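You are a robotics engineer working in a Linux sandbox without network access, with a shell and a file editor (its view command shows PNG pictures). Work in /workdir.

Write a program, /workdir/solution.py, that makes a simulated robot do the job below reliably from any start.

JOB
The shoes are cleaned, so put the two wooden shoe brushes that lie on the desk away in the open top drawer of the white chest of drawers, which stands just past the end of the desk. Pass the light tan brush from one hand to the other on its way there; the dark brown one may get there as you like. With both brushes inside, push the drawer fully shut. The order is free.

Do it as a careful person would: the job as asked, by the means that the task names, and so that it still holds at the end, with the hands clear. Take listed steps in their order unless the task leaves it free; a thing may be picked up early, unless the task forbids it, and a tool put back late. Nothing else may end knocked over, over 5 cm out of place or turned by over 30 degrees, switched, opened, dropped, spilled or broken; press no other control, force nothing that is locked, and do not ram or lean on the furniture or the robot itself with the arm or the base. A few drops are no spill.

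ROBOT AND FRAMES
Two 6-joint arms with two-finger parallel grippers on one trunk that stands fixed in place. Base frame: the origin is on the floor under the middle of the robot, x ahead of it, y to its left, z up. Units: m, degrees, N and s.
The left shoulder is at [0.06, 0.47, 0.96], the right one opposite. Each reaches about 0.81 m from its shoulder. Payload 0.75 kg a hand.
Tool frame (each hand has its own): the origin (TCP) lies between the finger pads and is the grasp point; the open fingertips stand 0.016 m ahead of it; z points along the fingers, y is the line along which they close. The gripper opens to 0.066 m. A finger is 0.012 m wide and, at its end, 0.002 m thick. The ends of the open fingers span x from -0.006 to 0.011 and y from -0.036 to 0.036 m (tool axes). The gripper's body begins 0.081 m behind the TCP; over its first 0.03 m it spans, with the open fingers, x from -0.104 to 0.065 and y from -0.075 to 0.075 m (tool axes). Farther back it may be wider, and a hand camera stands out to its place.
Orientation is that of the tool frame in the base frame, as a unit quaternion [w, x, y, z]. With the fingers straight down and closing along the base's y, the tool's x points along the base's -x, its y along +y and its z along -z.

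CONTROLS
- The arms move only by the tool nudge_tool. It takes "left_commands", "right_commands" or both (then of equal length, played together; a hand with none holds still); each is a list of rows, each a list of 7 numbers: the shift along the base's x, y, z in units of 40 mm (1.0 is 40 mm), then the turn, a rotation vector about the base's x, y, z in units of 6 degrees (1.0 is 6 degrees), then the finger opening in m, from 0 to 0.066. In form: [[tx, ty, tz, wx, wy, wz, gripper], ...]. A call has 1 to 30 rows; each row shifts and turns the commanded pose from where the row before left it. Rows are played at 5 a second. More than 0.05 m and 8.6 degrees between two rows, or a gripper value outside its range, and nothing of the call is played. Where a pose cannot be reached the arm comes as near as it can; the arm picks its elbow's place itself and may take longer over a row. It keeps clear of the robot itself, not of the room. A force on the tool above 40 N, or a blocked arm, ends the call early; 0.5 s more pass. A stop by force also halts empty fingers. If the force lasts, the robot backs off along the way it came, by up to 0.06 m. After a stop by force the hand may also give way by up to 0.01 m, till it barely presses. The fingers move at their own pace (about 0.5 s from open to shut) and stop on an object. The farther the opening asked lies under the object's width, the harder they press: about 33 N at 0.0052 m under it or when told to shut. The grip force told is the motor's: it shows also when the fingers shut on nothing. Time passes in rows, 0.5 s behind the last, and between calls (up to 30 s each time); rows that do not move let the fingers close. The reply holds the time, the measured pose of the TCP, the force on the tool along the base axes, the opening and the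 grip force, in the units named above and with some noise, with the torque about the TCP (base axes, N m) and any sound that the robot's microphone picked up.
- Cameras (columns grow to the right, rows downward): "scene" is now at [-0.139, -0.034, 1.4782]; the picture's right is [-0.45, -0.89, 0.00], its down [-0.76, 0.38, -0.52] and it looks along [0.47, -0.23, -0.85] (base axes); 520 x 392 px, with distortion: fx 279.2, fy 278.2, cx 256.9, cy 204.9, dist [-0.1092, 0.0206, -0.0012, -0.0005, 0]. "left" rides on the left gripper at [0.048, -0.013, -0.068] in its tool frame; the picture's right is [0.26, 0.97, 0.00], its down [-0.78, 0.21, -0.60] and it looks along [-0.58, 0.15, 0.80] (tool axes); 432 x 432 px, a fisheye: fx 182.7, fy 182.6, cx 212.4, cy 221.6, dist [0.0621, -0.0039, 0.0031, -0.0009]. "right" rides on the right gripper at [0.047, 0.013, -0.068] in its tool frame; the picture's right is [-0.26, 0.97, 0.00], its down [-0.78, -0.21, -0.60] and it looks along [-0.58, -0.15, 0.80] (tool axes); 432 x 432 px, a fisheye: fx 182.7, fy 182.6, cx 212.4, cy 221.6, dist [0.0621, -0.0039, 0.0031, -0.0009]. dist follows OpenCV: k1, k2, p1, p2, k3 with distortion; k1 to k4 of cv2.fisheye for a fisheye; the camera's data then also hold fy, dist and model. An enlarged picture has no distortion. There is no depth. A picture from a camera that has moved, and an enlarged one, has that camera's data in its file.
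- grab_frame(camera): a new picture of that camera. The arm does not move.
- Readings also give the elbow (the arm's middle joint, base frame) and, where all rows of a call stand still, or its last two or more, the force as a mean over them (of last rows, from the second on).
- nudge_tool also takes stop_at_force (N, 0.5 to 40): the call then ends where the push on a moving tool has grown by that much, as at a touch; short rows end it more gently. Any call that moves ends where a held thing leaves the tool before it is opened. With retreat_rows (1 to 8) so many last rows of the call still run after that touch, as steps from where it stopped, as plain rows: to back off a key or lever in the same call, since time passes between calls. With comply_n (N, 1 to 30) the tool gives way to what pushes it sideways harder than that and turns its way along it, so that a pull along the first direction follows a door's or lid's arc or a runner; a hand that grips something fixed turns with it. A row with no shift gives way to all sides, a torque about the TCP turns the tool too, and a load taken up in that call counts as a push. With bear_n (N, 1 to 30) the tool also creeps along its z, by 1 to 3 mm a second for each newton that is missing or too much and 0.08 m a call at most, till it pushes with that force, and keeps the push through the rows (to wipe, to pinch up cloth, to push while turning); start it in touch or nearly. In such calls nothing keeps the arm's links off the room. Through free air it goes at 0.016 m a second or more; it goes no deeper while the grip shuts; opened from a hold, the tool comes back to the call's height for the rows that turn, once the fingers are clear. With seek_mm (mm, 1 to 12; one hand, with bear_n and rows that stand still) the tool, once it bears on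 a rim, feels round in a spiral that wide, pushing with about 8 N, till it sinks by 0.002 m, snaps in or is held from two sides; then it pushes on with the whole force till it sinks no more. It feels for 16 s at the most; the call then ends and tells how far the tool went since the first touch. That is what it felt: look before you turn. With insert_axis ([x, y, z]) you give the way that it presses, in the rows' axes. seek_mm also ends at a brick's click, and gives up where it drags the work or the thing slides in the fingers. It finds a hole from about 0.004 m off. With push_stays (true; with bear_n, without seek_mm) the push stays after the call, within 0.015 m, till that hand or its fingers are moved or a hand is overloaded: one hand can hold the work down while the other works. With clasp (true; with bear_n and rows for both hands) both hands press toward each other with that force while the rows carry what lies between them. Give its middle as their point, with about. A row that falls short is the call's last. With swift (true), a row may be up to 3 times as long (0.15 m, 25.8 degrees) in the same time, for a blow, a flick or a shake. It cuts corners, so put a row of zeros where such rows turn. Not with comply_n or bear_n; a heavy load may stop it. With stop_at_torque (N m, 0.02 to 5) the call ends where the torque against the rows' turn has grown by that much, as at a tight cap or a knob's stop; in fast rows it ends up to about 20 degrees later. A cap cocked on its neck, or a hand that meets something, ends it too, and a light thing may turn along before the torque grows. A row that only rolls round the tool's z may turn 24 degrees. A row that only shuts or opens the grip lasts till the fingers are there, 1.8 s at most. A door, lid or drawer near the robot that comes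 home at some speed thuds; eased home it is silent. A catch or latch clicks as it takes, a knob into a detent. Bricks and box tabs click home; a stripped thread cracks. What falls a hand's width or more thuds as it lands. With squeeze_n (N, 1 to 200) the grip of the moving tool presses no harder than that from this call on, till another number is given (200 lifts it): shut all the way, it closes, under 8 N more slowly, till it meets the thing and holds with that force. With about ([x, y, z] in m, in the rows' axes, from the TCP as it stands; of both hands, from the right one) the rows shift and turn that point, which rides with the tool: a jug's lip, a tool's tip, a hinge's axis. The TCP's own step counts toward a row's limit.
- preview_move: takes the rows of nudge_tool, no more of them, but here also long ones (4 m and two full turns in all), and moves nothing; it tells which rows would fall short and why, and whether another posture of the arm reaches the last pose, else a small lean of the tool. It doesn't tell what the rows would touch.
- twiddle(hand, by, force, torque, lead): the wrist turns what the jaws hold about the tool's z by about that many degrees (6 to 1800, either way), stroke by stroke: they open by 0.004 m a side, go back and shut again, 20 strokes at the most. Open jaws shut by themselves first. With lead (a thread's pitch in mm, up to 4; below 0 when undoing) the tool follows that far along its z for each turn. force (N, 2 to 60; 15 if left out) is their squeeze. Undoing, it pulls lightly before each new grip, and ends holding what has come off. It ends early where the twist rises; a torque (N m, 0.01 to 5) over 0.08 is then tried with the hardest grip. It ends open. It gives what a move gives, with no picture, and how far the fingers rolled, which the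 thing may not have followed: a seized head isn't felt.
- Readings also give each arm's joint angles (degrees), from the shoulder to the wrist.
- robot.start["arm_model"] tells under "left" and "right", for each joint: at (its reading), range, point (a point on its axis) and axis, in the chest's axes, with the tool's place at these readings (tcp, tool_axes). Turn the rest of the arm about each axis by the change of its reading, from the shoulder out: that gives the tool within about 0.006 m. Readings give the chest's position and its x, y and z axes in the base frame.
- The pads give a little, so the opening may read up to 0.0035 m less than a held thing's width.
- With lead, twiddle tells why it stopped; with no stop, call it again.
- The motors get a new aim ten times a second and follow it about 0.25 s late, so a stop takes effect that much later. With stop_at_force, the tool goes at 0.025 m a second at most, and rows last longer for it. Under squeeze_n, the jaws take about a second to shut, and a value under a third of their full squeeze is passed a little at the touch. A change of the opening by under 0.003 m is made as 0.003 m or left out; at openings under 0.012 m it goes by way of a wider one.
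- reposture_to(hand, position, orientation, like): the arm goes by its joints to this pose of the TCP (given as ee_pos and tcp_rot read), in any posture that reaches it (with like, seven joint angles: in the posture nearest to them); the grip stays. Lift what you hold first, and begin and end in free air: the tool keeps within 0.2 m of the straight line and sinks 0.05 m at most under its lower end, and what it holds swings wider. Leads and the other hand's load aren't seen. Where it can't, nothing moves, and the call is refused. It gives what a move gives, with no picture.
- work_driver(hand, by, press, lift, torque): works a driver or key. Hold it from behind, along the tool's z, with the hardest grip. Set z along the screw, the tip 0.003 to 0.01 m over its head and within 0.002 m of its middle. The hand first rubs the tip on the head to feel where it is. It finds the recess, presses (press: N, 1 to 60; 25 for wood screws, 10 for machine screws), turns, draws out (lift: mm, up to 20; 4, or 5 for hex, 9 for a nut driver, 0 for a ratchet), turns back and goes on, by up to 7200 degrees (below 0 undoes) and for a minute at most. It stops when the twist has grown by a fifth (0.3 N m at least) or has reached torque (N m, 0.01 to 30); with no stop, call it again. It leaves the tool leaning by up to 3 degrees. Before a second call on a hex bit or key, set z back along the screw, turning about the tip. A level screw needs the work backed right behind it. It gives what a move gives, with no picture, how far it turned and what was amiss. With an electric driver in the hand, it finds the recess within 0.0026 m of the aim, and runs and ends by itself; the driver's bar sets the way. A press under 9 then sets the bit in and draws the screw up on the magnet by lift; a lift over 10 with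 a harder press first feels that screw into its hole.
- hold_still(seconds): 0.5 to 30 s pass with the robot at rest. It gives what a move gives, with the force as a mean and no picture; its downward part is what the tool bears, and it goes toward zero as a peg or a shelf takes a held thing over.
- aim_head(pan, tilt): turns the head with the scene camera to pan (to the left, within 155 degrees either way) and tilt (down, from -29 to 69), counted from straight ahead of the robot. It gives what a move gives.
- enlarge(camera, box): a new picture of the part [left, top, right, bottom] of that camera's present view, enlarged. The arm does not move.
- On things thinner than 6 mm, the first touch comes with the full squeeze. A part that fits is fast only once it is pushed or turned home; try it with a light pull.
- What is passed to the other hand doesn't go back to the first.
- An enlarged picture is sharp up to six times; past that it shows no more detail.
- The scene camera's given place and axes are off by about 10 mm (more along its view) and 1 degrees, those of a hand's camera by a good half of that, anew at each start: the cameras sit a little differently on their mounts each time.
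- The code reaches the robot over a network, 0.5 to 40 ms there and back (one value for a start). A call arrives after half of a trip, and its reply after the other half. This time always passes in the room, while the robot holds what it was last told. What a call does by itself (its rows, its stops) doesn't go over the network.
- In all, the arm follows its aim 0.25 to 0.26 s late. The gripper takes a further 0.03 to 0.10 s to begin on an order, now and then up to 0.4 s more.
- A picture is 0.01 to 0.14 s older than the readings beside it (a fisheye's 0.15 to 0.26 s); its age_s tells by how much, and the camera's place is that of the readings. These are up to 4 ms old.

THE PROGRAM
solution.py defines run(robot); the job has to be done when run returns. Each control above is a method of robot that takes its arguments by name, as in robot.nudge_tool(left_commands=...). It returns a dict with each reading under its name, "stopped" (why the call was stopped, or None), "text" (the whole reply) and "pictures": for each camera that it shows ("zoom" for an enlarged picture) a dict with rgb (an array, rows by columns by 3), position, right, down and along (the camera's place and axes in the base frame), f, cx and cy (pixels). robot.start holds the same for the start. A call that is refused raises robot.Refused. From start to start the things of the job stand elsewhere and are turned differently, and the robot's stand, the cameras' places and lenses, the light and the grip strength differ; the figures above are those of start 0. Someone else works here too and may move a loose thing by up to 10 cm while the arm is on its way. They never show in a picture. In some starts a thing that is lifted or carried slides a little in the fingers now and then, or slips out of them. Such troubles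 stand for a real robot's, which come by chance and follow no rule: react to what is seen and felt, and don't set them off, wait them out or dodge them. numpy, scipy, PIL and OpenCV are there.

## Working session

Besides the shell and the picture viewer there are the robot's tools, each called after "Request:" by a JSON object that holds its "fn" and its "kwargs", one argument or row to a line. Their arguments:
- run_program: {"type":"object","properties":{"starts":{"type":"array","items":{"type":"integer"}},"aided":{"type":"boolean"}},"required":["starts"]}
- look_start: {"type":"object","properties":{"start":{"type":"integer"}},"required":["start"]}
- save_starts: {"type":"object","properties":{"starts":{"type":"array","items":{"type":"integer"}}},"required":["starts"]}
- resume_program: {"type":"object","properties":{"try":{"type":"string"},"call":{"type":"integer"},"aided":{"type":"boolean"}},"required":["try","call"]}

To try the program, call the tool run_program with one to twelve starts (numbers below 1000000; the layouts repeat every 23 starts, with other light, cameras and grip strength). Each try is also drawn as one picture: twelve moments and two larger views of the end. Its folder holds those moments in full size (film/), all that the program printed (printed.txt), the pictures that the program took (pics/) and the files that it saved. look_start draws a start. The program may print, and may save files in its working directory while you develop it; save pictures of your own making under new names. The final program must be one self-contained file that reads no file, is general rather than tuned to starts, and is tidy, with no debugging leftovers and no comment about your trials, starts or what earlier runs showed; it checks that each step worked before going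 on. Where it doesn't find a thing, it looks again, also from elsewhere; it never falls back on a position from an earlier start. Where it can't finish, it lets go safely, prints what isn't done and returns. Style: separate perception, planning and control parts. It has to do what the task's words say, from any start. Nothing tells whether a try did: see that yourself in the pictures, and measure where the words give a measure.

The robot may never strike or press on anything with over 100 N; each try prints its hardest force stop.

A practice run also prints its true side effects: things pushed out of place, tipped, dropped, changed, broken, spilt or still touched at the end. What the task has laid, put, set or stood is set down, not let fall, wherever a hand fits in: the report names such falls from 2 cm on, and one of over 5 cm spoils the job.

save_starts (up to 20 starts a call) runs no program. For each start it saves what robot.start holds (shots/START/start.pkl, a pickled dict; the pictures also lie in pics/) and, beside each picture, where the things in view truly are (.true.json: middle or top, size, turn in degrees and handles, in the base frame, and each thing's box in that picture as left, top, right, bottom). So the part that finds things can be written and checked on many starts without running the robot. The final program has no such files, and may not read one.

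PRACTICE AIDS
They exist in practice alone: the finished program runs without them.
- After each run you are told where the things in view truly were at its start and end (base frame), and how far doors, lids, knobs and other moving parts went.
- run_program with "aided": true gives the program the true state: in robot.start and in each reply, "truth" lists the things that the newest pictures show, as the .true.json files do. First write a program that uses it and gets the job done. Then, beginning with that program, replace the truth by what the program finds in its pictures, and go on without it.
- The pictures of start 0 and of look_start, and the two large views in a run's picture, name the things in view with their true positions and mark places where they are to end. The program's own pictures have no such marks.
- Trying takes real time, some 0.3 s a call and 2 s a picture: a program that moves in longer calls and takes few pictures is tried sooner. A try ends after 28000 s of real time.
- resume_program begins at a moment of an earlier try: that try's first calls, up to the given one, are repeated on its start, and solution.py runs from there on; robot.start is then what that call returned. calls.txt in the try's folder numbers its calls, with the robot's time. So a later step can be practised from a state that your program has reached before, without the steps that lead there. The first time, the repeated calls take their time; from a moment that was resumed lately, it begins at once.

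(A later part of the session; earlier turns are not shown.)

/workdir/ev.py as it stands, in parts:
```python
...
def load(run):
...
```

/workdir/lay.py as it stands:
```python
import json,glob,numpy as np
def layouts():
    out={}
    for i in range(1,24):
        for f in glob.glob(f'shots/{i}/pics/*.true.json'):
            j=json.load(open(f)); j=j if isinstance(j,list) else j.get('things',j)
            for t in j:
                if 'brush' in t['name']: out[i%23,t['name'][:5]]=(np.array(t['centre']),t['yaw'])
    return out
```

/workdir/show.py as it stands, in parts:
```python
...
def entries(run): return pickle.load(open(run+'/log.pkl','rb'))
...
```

```bash
cd /workdir && ls runs/021_start50 runs/021_start50/film; cat runs/021_start50/printed.txt; python3 show.py 021_start50 0 200 | cut -c1-190
```

```text
runs/021_start50:
calls.txt
film
film.png
log.pkl
pics
printed.txt
solution.py

runs/021_start50/film:
00_0s.png
01_19s.png
02_39s.png
03_56s.png
04_67s.png
05_80s.png
06_101s.png
07_123s.png
08_147s.png
09_172s.png
10_206s.png
11_239s.png
plan dark [ 0.793 -0.317  0.762] -32 0 (30, 40, 0) False
Setback: stopped in row 1 (right hand): the held thing left the tool; the commanded pose is now the measured one
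plan dark [ 0.811 -0.295  0.76 ] -43 0 (30, 45, 10) False
Setback: the dark brown brush lies out of reach
Setback: the dark brown brush lies out of reach
Setback: the dark brown brush lies out of reach
Setback: the dark brown brush lies out of reach
Setback: the dark brown brush lies out of reach
Setback: the dark brown brush lies out of reach
Setback: the dark brown brush lies out of reach
plan ligh [0.748 0.544 0.769] 44 0 (45, 0, 0) True
Not done: the dark brown brush is not in the drawer; the drawer is not shut.
1 fingers<release<recover r n2 d[0 0 0] p[685 -332 896] o65.9 g0 F[-2 -1 -8] q[44 -30 66 58]
2 fingers<release<recover l n2 d[0 0 0] p[360 520 1056] o65.9 g0 F[4 0 0] q[102 1 89 -10]
3 rise<recover<let_go r n2 d[0 0 35] p[688 -331 932] o65.9 g0 F[-4 -3 -7] q[38 -28 72 54]
4 travel<park<let_go r n18 d[-325 -138 120] p[369 -467 1080] o65.9 g0 F[13 1 5] q[98 2 91 1]
7 scene_views<locate_chest<_run_code chest [104 -865 8] o0.229 q0.97
8 travel<measure_drawer<make_room r n14 d[-45 -284 -100] p[320 -749 988] o65.9 g0 F[2 -2 7] q[97 4 78 -48]
10 look<measure_drawer<make_room chest [103 -821 0] o0.229 q0.99
11 travel<park<search_desk r n15 d[45 284 100] p[370 -469 1080] o65.9 g0 F[14 -1 5] q[98 3 92 0]
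14 scene_views<search_desk<survey find_lying dark r0 [811 -349 767] h151 pitch0 s0.83 T[790 -321 768] -29
15 travel<survey<pick r n18 d[367 107 -120] p[729 -362 956] o65.9 g0 F[-28 -5 -4] q[28 3 67 0]
17 look<survey<pick find_lying dark r0 [793 -317 762] h-32 pitch-0 s0.95 T[790 -321 768] -29
18 travel<hover<pick r n14 d[29 54 -81] p[756 -308 850] o65.9 g0 F[28 5 -5] q[53 4 22 55]
20 look<look_again<hover find_lying dark r0 [791 -321 762] h-31 pitch-2 s0.95 T[790 -321 768] -29
21 steer<straddle<pick r n3 d[-2 -6 -32] p[757 -310 846] o65.9 g0 F[8 2 3] q[55 11 19 45]
22 steer<straddle<pick r n2 d[-3 -4 -17] p[752 -316 826] o65.9 g0 F[-24 -4 4] q[56 12 20 45]
23 steer<straddle<pick r n1 d[2 1 0] p[753 -315 825] o65.9 g0 F[-24 -4 5] q[55 12 20 45]
25 look<look_again<straddle find_lying dark r0 [791 -322 763] h-31 pitch-2 s0.97 T[790 -321 768] -29
26 fingers<straddle<pick r n2 d[0 0 0] p[754 -315 825] o60.2 g0 F[-15 -2 5] q[55 12 20 45]
27 steer<straddle<pick r n4 d[0 0 -37] p[754 -316 788] o60.2 g0 F[-18 -3 7] q[54 14 16 43]
28 steer<straddle<pick r n1 d[0 1 0] p[755 -316 787] o60.2 g0 F[-24 -4 6] q[54 14 16 43]
30 look<straddle<pick find_near dark r0 [792 -323 764] h-31 pitch-2 s0.94 T[790 -321 768] -29
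31 fingers<fetch<pick r n2 d[0 0 0] p[758 -315 794] o0.0 g26 F[5 1 0] q[54 14 16 42] STOP stopped in row 1 (right hand): the held thing left
32 fingers<release<recover r n2 d[0 0 0] p[758 -315 793] o65.9 g0 F[6 1 1] q[54 14 16 42]
33 fingers<release<recover l n2 d[0 0 0] p[360 521 1057] o65.9 g0 F[3 0 2] q[102 1 89 -10]
34 rise<recover r n6 d[0 0 137] p[758 -314 906] o65.9 g0 F[-3 0 -8] q[49 8 32 49]
35 travel<survey<pick r n14 d[-35 -21 0] p[726 -334 939] o65.9 g0 F[-20 -3 -3] q[27 2 67 -1]
37 look<survey<pick find_lying dark r0 [811 -295 760] h-43 pitch-0 s0.92 T[807 -299 768] -38
38 travel<hover<pick r n15 d[42 58 -81] p[769 -279 854] o65.9 g0 F[13 3 2] q[47 8 21 54]
40 look<look_again<hover find_lying dark r0 [808 -299 760] h-41 pitch-2 s0.95 T[807 -299 768] -38
41 steer<straddle<pick r n3 d[-7 -4 -36] p[762 -280 826] o65.9 g0 F[6 2 4] q[52 17 16 44]
42 steer<straddle<pick r n1 d[0 -3 -9] p[760 -283 813] o65.9 g0 F[-21 -3 5] q[52 18 16 43]
43 steer<straddle<pick r n1 d[2 1 3] p[761 -284 814] o65.9 g0 F[-26 -4 5] q[51 16 17 44]
45 look<look_again<straddle find_lying dark r0 [814 -301 759] h-43 pitch-1 s0.95 T[807 -299 768] -38
46 steer<straddle<pick r n1 d[6 0 1] p[766 -286 815] o65.9 g0 F[-25 -6 6] q[49 13 17 48]
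47 steer<straddle<pick r n1 d[1 2 0] p[768 -283 816] o65.9 g0 F[-28 -6 5] q[48 12 17 49]
49 look<look_again<straddle find_lying dark r0 [811 -300 761] h-42 pitch-2 s0.96 T[807 -299 768] -38
50 fingers<straddle<pick r n2 d[0 0 0] p[768 -283 816] o60.2 g0 F[-28 -6 4] q[48 12 18 49]
51 steer<straddle<pick r n4 d[-4 0 -36] p[767 -282 785] o60.2 g0 F[5 0 3] q[48 16 14 45]
52 steer<straddle<pick r n1 d[-3 -1 -6] p[767 -282 784] o59.2 g0 F[12 2 4] q[48 19 13 41]
54 look<straddle<pick find_near dark r0 [813 -301 762] h-42 pitch-2 s0.91 T[808 -298 768] -39
55 fingers<fetch<pick r n2 d[0 0 0] p[764 -284 778] o0.0 g22 F[7 1 2] q[49 19 14 42]
56 fingers<fetch<pick r n2 d[0 0 0] p[765 -278 784] o59.5 g0 F[0 1 6] q[48 20 14 40]
57 rise<fetch<pick r n7 d[5 5 164] p[766 -278 905] o60.2 g0 F[-2 -1 -8] q[44 8 30 53]
58 fingers<fetch<pick r n2 d[0 0 0] p[766 -278 906] o65.9 g0 F[1 -1 -6] q[44 8 30 53]
59 travel<survey<pick r n15 d[-46 -43 0] p[722 -319 935] o65.9 g0 F[-27 -6 -5] q[28 2 66 -1]
61 look<survey<pick find_lying dark r0 [833 -274 761] h-47 pitch-0 s0.92 T[828 -277 768] -42
62 fingers<release<recover r n2 d[0 0 0] p[722 -319 936] o65.9 g0 F[3 1 2] q[28 2 67 -1]
63 fingers<release<recover l n2 d[0 0 0] p[359 521 1057] o65.9 g0 F[1 0 0] q[102 1 89 -10]
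64 travel<survey<pick r n4 d[-7 16 0] p[714 -307 914] o65.9 g0 F[38 8 2] q[32 2 64 -2]
66 look<survey<pick find_lying dark r0 [835 -275 759] h-47 pitch0 s0.91 T[828 -277 768] -42
67 fingers<release<recover r n2 d[0 0 0] p[714 -307 915] o65.9 g0 F[19 5 -3] q[33 2 64 -2]
68 fingers<release<recover l n2 d[0 0 0] p[359 521 1057] o65.9 g0 F[1 0 0] q[102 1 89 -10]
69 travel<survey<pick r n2 d[2 -1 0] p[718 -306 932] o65.9 g0 F[6 1 2] q[30 2 65 -2]
71 look<survey<pick find_lying dark r0 [833 -275 759] h-47 pitch-0 s0.92 T[828 -277 768] -42
72 fingers<release<recover r n2 d[0 0 0] p[718 -306 932] o65.9 g0 F[2 -1 1] q[30 2 65 -2]
73 fingers<release<recover l n2 d[0 0 0] p[359 521 1057] o65.9 g0 F[0 1 1] q[102 1 89 -10]
74 travel<survey<pick r n3 d[-2 0 0] p[716 -307 917] o65.9 g0 F[35 7 2] q[31 2 65 -2]
76 look<survey<pick find_lying dark r0 [834 -276 759] h-47 pitch0 s0.92 T[828 -277 768] -42
77 fingers<release<recover r n2 d[0 0 0] p[715 -307 917] o65.9 g0 F[28 6 0] q[32 2 65 -2]
78 fingers<release<recover l n2 d[0 0 0] p[359 521 1057] o65.9 g0 F[1 0 1] q[102 1 89 -10]
79 travel<survey<pick r n3 d[2 -1 0] p[717 -307 924] o65.9 g0 F[27 6 4] q[29 2 66 -2]
81 look<survey<pick find_lying dark r0 [834 -275 759] h-48 pitch0 s0.92 T[828 -277 768] -42
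82 fingers<release<recover r n2 d[0 0 0] p[717 -307 923] o65.9 g0 F[22 4 2] q[29 2 66 -2]
83 fingers<release<recover l n2 d[0 0 0] p[359 521 1057] o65.9 g0 F[0 0 -1] q[102 1 89 -10]
84 travel<survey<pick r n3 d[-1 0 0] p[717 -307 914] o65.9 g0 F[37 8 2] q[30 2 65 -2]
86 look<survey<pick find_lying dark r0 [834 -275 759] h-48 pitch0 s0.92 T[828 -277 768] -42
87 fingers<release<recover r n2 d[0 0 0] p[716 -307 914] o65.9 g0 F[31 7 1] q[31 2 65 -2]
88 fingers<release<recover l n2 d[0 0 0] p[359 521 1057] o65.9 g0 F[0 0 0] q[102 1 89 -10]
89 travel<survey<pick r n3 d[0 0 0] p[716 -307 914] o65.9 g0 F[35 8 2] q[31 2 65 -2]
91 look<survey<pick find_lying dark r0 [834 -275 759] h-48 pitch0 s0.91 T[828 -277 768] -42
92 fingers<release<recover r n2 d[0 0 0] p[716 -307 914] o65.9 g0 F[25 5 0] q[31 2 65 -2]
93 fingers<release<recover l n2 d[0 0 0] p[359 521 1057] o65.9 g0 F[1 0 0] q[102 1 89 -10]
94 travel<park<let_go r n20 d[-353 -164 120] p[371 -468 1064] o65.9 g0 F[12 1 4] q[100 1 90 -1]
97 scene_views<search_desk<survey find_lying ligh r0 [754 529 769] h-132 pitch0 s0.92 T[731 541 766] -133
98 travel<survey<pick l n16 d[334 3 -126] p[688 525 927] o65.9 g0 F[-24 -1 -3] q[46 0 66 0]
100 look<survey<pick find_lying ligh r0 [748 544 769] h44 pitch0 s0.97 T[731 541 766] -133
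101 travel<hover<pick l n20 d[30 -3 -85] p[721 524 846] o65.9 g0 F[1 -1 6] q[55 -47 48 74]
103 look<look_again<hover find_lying ligh r0 [734 535 772] h43 pitch2 s0.98 T[731 541 766] -133
104 steer<straddle<pick l n3 d[-11 -11 -29] p[709 514 813] o65.9 g0 F[8 -1 3] q[61 -51 44 81]
105 steer<straddle<pick l n1 d[1 -1 4] p[709 512 812] o65.9 g0 F[1 1 1] q[61 -51 44 81]
106 steer<straddle<pick l n1 d[1 1 5] p[708 509 808] o65.9 g0 F[7 -2 -2] q[61 -50 43 80]
108 look<look_again<straddle find_lying ligh r0 [735 533 772] h42 pitch1 s0.93 T[731 541 766] -133
109 steer<straddle<pick l n4 d[3 1 -30] p[711 512 791] o65.9 g0 F[-20 0 7] q[61 -54 41 84]
110 steer<straddle<pick l n2 d[0 -1 -13] p[711 510 778] o65.9 g0 F[-19 2 8] q[61 -54 40 84]
112 look<straddle<pick find_near ligh r0 [732 532 766] h43 pitch-4 s0.90 T[731 541 766] -133
113 fingers<pick l n2 d[0 0 0] p[712 510 778] o33.0 g34 F[-22 2 7] q[61 -54 40 85]
114 rise<pick l n7 d[-5 0 149] p[708 510 894] o33.3 g33 F[1 -1 -10] q[57 -42 52 67]
116 look<check_hold<pick find_held ligh r0 [726 525 882] h43 pitch-5 s0.84
117 travel<pass_to_right l n20 d[-322 -590 1] p[388 -77 902] o33.3 g33 F[10 -16 -6] q[79 2 20 -2]
119 look<check_hold<pass_to_right find_held ligh r0 [398 -98 890] h-60 pitch-4 s0.84
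120 travel<pass_to_right r n23 d[77 288 -106] p[440 -186 958] o65.9 g0 F[-14 -8 -2] q[84 13 70 87]
122 look<pass_to_right find_held ligh r0 [406 -83 865] h-63 pitch-29 s0.88
123 steer<pass_to_right r n8 d[-7 43 -85] p[434 -138 879] o65.9 g0 F[3 2 6] q[89 45 62 69]
124 steer<pass_to_right r n1 d[-1 -4 -4] p[434 -142 873] o65.9 g0 F[2 2 4] q[89 45 63 68]
126 look<pass_to_right find_near ligh r0 [406 -83 865] h-63 pitch-32 s0.98 T[403 -87 861] 122
127 steer<pass_to_right r n4 d[-14 31 -19] p[417 -115 850] o65.9 g0 F[-12 -8 3] q[88 49 62 67]
128 steer<pass_to_right r n1 d[3 4 4] p[421 -112 853] o65.9 g0 F[-15 -9 3] q[88 49 61 66]
130 look<pass_to_right find_near ligh r0 [405 -84 864] h-61 pitch-38 s0.98 T[403 -87 862] 122
131 fingers<pass_to_right r n2 d[0 0 0] p[421 -111 853] o33.6 g33 F[-7 -4 3] q[87 49 61 66]
132 fingers<release<pass_to_right l n2 d[0 0 0] p[389 -76 907] o65.9 g0 F[4 -6 -6] q[79 2 21 -3]
133 pass_to_right l n5 d[-40 71 4] p[347 -5 911] o65.9 g0 F[0 -1 -8] q[87 2 38 -4]
134 travel<stow r n27 d[-68 -624 100] p[357 -730 945] o33.0 g33 F[13 -9 -2] q[95 0 77 -38]
136 look<check_hold<stow find_held ligh r0 [326 -727 933] h-4 pitch3 s0.96 chest [99 -827 1] o0.228 q0.76
137 steer<lay_down<stow r n1 d[-7 -2 0] p[348 -734 946] o33.0 g33 F[0 -2 -5] q[95 -4 78 -36]
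138 lay_down<stow r n7 d[ 6 2 -122] p[355 -733 838] o33.0 g33 F[3 -2 5] q[102 -4 61 -35]
139 feel_towards<lay_down<stow r n17 d[0 0 -84] p[355 -732 752] o33.0 g33 F[3 -3 4] q[104 -4 48 -34]
140 steer<lay_down<stow r n2 d[-5 -2 -22] p[350 -733 731] o33.0 g33 F[3 -3 4] q[105 -7 45 -31]
141 lay_down<stow r n3 d[0 0 -12] p[347 -731 717] o33.0 g33 F[-8 6 5] q[105 -7 43 -31]
142 fingers<release<lay_down r n2 d[0 0 0] p[347 -731 717] o65.9 g0 F[-3 3 5] q[105 -7 43 -31]
143 rise<lay_down<stow r n11 d[3 4 250] p[352 -728 951] o65.9 g0 F[-1 1 -8] q[92 -3 82 -36]
144 travel<spot_in_drawer<stow r n5 d[-28 -1 0] p[326 -731 958] o65.9 g0 F[12 -11 1] q[101 2 74 -42]
146 look<spot_in_drawer<stow find_lying ligh r0 [316 -727 713] h-4 pitch-0 s0.99 T[316 -731 708] -180
147 fingers<release<recover r n2 d[0 0 0] p[325 -731 958] o65.9 g0 F[10 -8 1] q[102 2 74 -42]
148 fingers<release<recover l n2 d[0 0 0] p[348 -6 919] o65.9 g0 F[0 -2 -6] q[87 2 39 -4]
149 travel<park<let_go r n13 d[41 262 100] p[369 -470 1062] o65.9 g0 F[14 -2 4] q[100 2 90 -1]
150 travel<park<let_go l n18 d[9 528 115] p[366 518 1047] o65.9 g0 F[13 1 2] q[103 0 86 -9]
```

View /workdir/runs/021_start50/film.png

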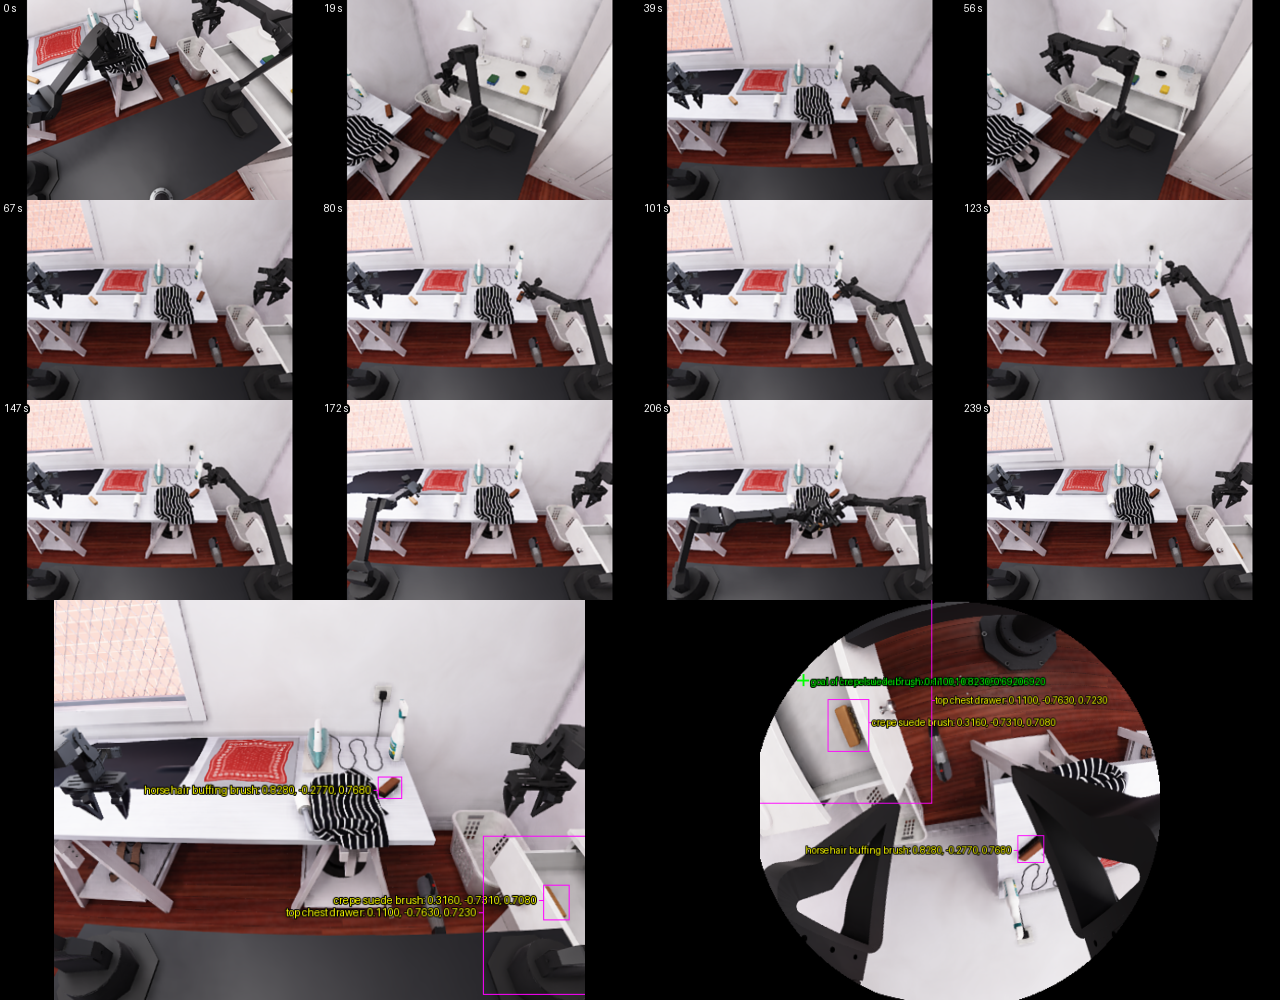

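```bash
cd /workdir && python3 show.py 021_start50 17 54 3 1.0 >/dev/null; ls -la v/a.png
```

```text
-rw-r--r-- 1 agent agent 2319589 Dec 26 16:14 v/a.png
```

View /workdir/v/a.png

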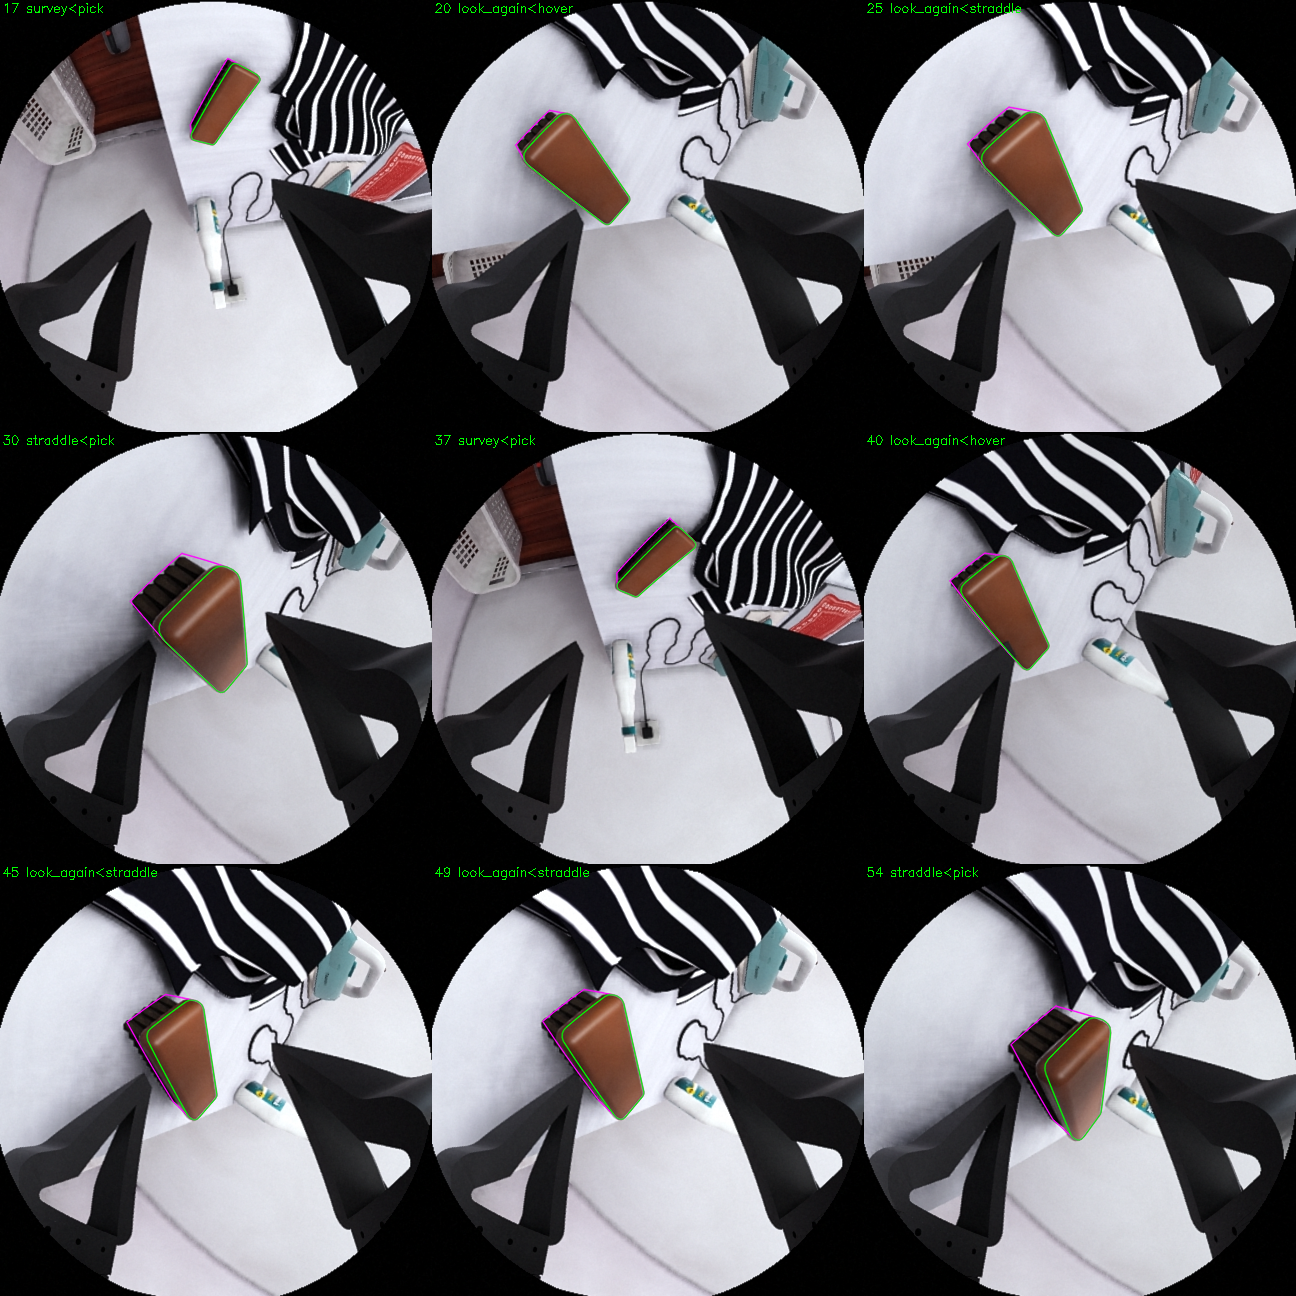

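```bash
cd /workdir && python3 -c "
import cv2,numpy as np
ims=[cv2.imread('runs/021_start50/film/'+n) for n in ('08_147s.png','09_172s.png','10_206s.png','11_239s.png')]
print(ims[0].shape)
ims=[cv2.resize(i[60:300,60:400],None,fx=2,fy=2,interpolation=cv2.INTER_CUBIC) for i in ims]
cv2.imwrite('v/a.png',np.vstack([np.hstack(ims[:2]),np.hstack(ims[2:])]))"; python3 pk.py 3 1.0 021_start50:100,112,116,119,122,126 >/dev/null 2>&1; cat pk.py | head -20; grep -n "lint" -r shots/4/*.json shots/4/pics/*.json 2>/dev/null | head -3
```

```text
(400, 640, 3)
"""python3 pk.py cols scale run:i,i,i ... : chosen pictures, raw beside outlined"""
from show import *
import sys
ims=[]
for a in sys.argv[3:]:
    run,idx=a.split(':'); E=entries('runs/'+run)
    for i in map(int,idx.split(',')):
        text('runs/'+run,i,i)
        ims+=pictures('runs/'+run,i,i)
mont(ims,int(sys.argv[1]),'v/a.png',float(sys.argv[2]))
```

```bash
cd /workdir && cp v/a.png v/b.png && python3 -c "
import cv2,numpy as np
ims=[cv2.imread('runs/021_start50/film/'+n) for n in ('08_147s.png','09_172s.png','10_206s.png','11_239s.png')]
ims=[cv2.resize(i[100:330,60:420],None,fx=2,fy=2,interpolation=cv2.INTER_CUBIC) for i in ims]
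cv2.imwrite('v/a.png',np.vstack([np.hstack(ims[:2]),np.hstack(ims[2:])]))"
```

```text
(no output)
```

View /workdir/v/a.png

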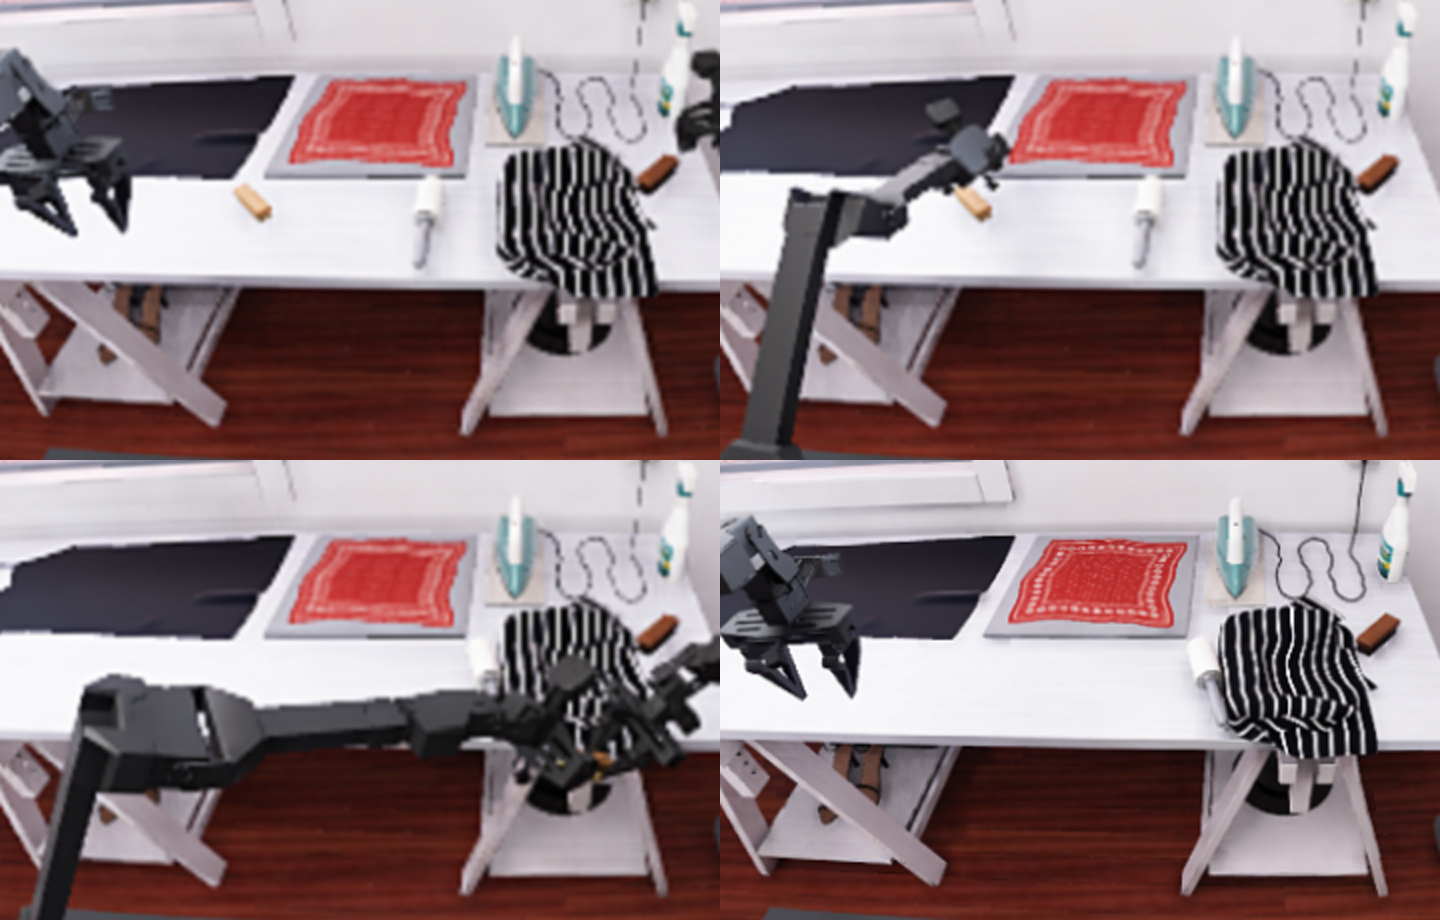

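View /workdir/v/b.png

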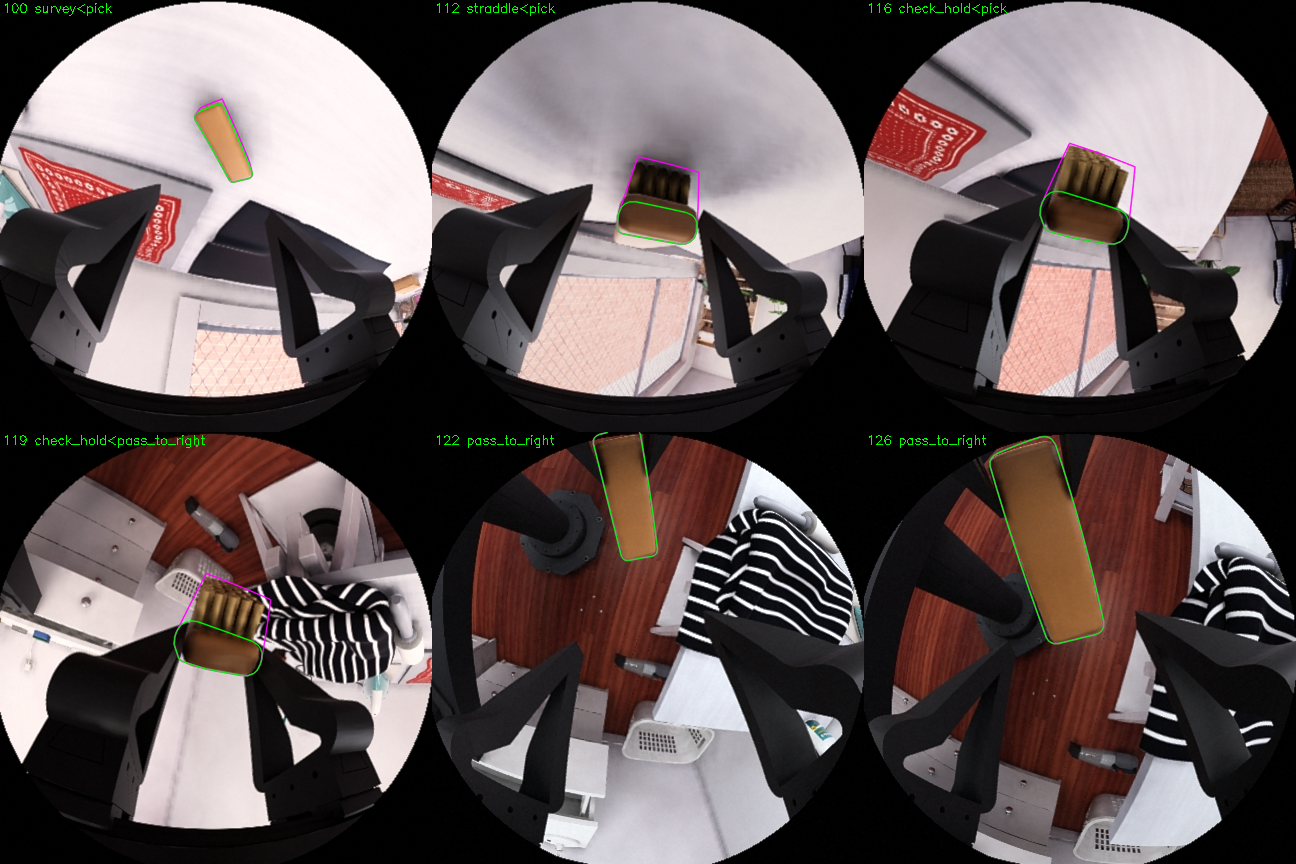

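```bash
cd /workdir && python3 - <<'E'
from show import *
E=entries('runs/021_start50')
for i in (112,113,114,115,116,117,118,119,120,121,122,126,130):
    tag,r=E[i]
    print(i,tag[:30],r.get('time_s'),r.get('left_ee_pos'),[ {k:v for k,v in t.items() if k in('centre','yaw','tilt','size','top')} for t in r.get('truth',[]) if t['name'].startswith('crepe')], r.get('heard'))
r=E[117][1]; rows=np.array(r['kw']['left_commands']); print(np.cumsum(rows[:,:3]*40,0).round().astype(int).tolist()); print(r['text'][:900])
E
grep -n "" runs/021_start50/calls.txt | sed -n 140,152p | cut -c1-200
```

```text
112 grab_frame:look<straddle<pick None None [{'centre': [0.731, 0.541, 0.766], 'size': [0.11, 0.034, 0.033], 'yaw': -133.0, 'tilt': 0}] None
113 nudge_tool:fingers<pick 181.9 [0.7118, 0.5104, 0.7782] [{'centre': [0.732, 0.541, 0.767], 'size': [0.11, 0.034, 0.033], 'yaw': -133.0, 'tilt': 0}] None
114 nudge_tool:rise<pick 183.8 [0.7082, 0.5104, 0.8944] [{'centre': [0.72, 0.532, 0.852], 'size': [0.11, 0.034, 0.033], 'yaw': -131.0, 'tilt': 39}] None
115 hold_still:look<check_hold<pic 184.8 [0.7083, 0.5108, 0.8952] [{'centre': [0.72, 0.532, 0.853], 'size': [0.11, 0.034, 0.033], 'yaw': -131.0, 'tilt': 39}] None
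116 grab_frame:look<check_hold<pic None None [{'centre': [0.72, 0.532, 0.853], 'size': [0.11, 0.034, 0.033], 'yaw': -131.0, 'tilt': 39}] None
117 nudge_tool:travel<pass_to_righ 189.7 [0.3883, -0.077, 0.9023] [{'centre': [0.404, -0.086, 0.858], 'size': [0.11, 0.034, 0.033], 'yaw': 123.0, 'tilt': 39}] None
118 hold_still:look<check_hold<pas 190.7 [0.3878, -0.0773, 0.9024] [{'centre': [0.403, -0.087, 0.858], 'size': [0.11, 0.034, 0.033], 'yaw': 122.0, 'tilt': 39}] None
119 grab_frame:look<check_hold<pas None None [{'centre': [0.403, -0.087, 0.858], 'size': [0.11, 0.034, 0.033], 'yaw': 122.0, 'tilt': 39}] None
120 nudge_tool:travel<pass_to_righ 195.9 [0.3877, -0.0773, 0.9039] [{'centre': [0.403, -0.087, 0.859], 'size': [0.11, 0.034, 0.033], 'yaw': 122.0, 'tilt': 39}] None
121 hold_still:look<pass_to_right 196.9 [0.3877, -0.0773, 0.9041] [{'centre': [0.403, -0.087, 0.86], 'size': [0.11, 0.034, 0.033], 'yaw': 122.0, 'tilt': 39}] None
122 grab_frame:look<pass_to_right None None [{'centre': [0.403, -0.087, 0.86], 'size': [0.11, 0.034, 0.033], 'yaw': 122.0, 'tilt': 39}] None
126 grab_frame:look<pass_to_right None None [{'centre': [0.403, -0.087, 0.861], 'size': [0.11, 0.034, 0.033], 'yaw': 122.0, 'tilt': 39}] None
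130 grab_frame:look<pass_to_right None None [{'centre': [0.403, -0.087, 0.862], 'size': [0.11, 0.034, 0.033], 'yaw': 122.0, 'tilt': 39}] None
[[-1, -19, -17], [-3, -38, -35], [-5, -77, -35], [-9, -115, -35], [-15, -153, -35], [-23, -191, -35], [-34, -228, -35], [-47, -263, -35], [-61, -298, -35], [-78, -332, -33], [-96, -365, -31], [-116, -396, -28], [-137, -426, -26], [-160, -455, -22], [-185, -481, -19], [-210, -507, -15], [-237, -530, -11], [-264, -552, -7], [-293, -572, -3], [-322, -590, 1]]
time_s: 189.7
left_ee_pos: [0.3883, -0.077, 0.9023]
left_tcp_rot: [0.332, 0.461, 0.8, -0.19]
left_contact_force: [10.3, -16.3, -5.5]
left_ft_torque: [0.17, 0.05, -0.01]
left_opening: 0.0333
left_grasp_force: 32.8
left_joint angles: [58.8, 35.9, 0.0, 78.7, 1.7, 20.5, -2.4]
left_elbow: [0.1759, 0.2779, 1.1681]
right_ee_pos: [0.3674, -0.4691, 1.0637]
right_tcp_rot: [-0.001, -0.002, 1.0, 0.013]
right_contact_force: [3.7, -0.6, -0.3]
right_ft_torque: [-0.06, -0.06, -0.03]
right_opening: 0.0659
right_grasp_force: 0.1
right_joint angles: [-0.8, -9.8, 0.0, 100.2, 1.5, 89.7, -1.0]
right_elbow: [0.0681, -0.4701, 1.2659]
left joints allow a turn about the tool's z of: [170.0, -180.0]
chest position: [-0.0001, 0.0002, 0.9601]
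chest axes: [[1.0, 0.0, 0.0], [0.0, 1.0, 0.0], [0.0, 0.0, 1.0]]
head pan, tilt: [0.0, 42.0]
140:140 178.8 s nudge_tool
141:141 179.7 s nudge_tool
142:142 180.7 s hold_still
143:143 180.7 s grab_frame
144:144 181.9 s nudge_tool
145:145 183.8 s nudge_tool
146:146 184.8 s hold_still
147:147 184.8 s grab_frame
148:148 189.7 s nudge_tool
149:149 190.7 s hold_still
150:150 190.7 s grab_frame
151:151 195.9 s nudge_tool
152:152 196.9 s hold_still
```

```bash
cd /workdir && grep -H -A1 "False" runs/*/printed.txt | grep -v "^--" | cut -c6-150 | grep -v "shut at" | head -50; cat mc.py; python3 - <<'E'
import pickle
s=pickle.load(open('shots/0/start.pkl','rb'))
print([(j['range']) for j in s['arm_model']['right']['joints']] if 'joints' in s['arm_model']['right'] else s['arm_model']['right'])
E
```

```text
013_start1/printed.txt:plan dark [ 0.722 -0.335  0.76 ] -45 0 (35, 10, 5) False
013_start1/printed.txt-plan dark [ 0.722 -0.343  0.751] 7 0 (25, 0, 0) True
013_start12/printed.txt:plan dark [ 0.735 -0.357  0.763] 82 0 (30, -25, -5) False
013_start12/printed.txt-plan dark [ 0.742 -0.362  0.758] 6 0 (25, 0, 0) True
013_start14/printed.txt:plan ligh [0.727 0.346 0.768] 58 0 (30, -20, -5) False
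013_start14/printed.txt-plan ligh [0.729 0.34  0.769] -8 0 (35, 0, 0) True
013_start15/printed.txt:plan dark [ 0.689 -0.349  0.769] -69 0 (30, 15, 5) False
013_start15/printed.txt-plan dark [ 0.693 -0.348  0.766] 8 0 (15, 0, 0) True
013_start20/printed.txt:plan ligh [0.715 0.468 0.764] -86 0 (25, 20, 10) False
013_start20/printed.txt-plan ligh [0.721 0.464 0.765] -9 0 (35, 0, 0) True
016_start9/printed.txt:tumble dark 0 72 False
016_start9/printed.txt-Setback: the right hand cannot reach its goal
020_start50/printed.txt:plan dark [ 0.797 -0.329  0.764] -33 0 (40, 35, 5) False
020_start50/printed.txt-Setback: the dark brown brush lies out of reach
021_start50/printed.txt:plan dark [ 0.793 -0.317  0.762] -32 0 (30, 40, 0) False
021_start50/printed.txt-Setback: stopped in row 1 (right hand): the held thing left the tool; the commanded pose is now the measured one
021_start50/printed.txt:plan dark [ 0.811 -0.295  0.76 ] -43 0 (30, 45, 10) False
021_start50/printed.txt-Setback: the dark brown brush lies out of reach
from solution import *
from lay import layouts
import time
rng=np.random.default_rng(0); L=layouts(); print(len(L))
rows=[]
for (i,k),(c,yaw) in sorted(L.items()):
    side,b=('right',DARK) if k=='horse' else ('left',TAN); m=ArmModel(side)
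    for n in range(40):
        p=c+along(rng.uniform(0,360))*rng.uniform(.03,.1); h=yaw+rng.uniform(-12,12)
        D=np.linalg.norm((p-m.shoulder)*FLAT); th=abs(wrap(h-heading_of(p-m.shoulder),180))
        s=Sighting(b,Pose(p,turn(UP*h)),1)
        g=bool(D<0.6) or choose_grip(m,s,0.018,side=='left'); r='none' if not g else 'sq' if g is True or g[1].carries else 'f%.3f'%(g[1].offset+b.length/2)
        rows.append((i,k,D,th,r))
import collections; print(collections.Counter(r[4] for r in rows))
for r in sorted(rows,key=lambda r:r[3]):
    if r[4]=='none': print(r[0],r[1],'%.3f %.0f'%r[2:4],end=' | ')
{'at': [5.98, -13.89, 0.0, 106.47, 0.04, 87.91, 5.85], 'range': [[-175.0, 175.0], [-104.0, 70.0], [0.0, 0.0], [2.0, 178.0], [-175.0, 175.0], [-105.0, 126.0], [-175.0, 175.0]], 'point': [[0.06, -0.47, -0.0481], [0.06, -0.47, 0.0], [0.06, -0.47, 0.0], [0.0459, -0.4715, 0.3055], [0.2446, -0.4507, 0.2965], [0.3439, -0.4403, 0.292], [0.343, -0.4403, 0.1873]], 'axis': [[0.0, 0.0, 1.0], [-0.1042, 0.9946, 0.0], [0.0, 0.0, 0.0], [-0.1042, 0.9946, 0.0], [0.9936, 0.1041, -0.045], [-0.1041, 0.9946, 0.0008], [-0.0086, -0.0001, -1.0]], 'slides': [False, False, False, False, False, False, False], 'tcp': [0.3423, -0.4403, 0.0923], 'tool_axes': [[-1.0, -0.0014, 0.0078], [-0.0014, 1.0, -0.0001], [-0.0078, -0.0001, -1.0]]}
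```

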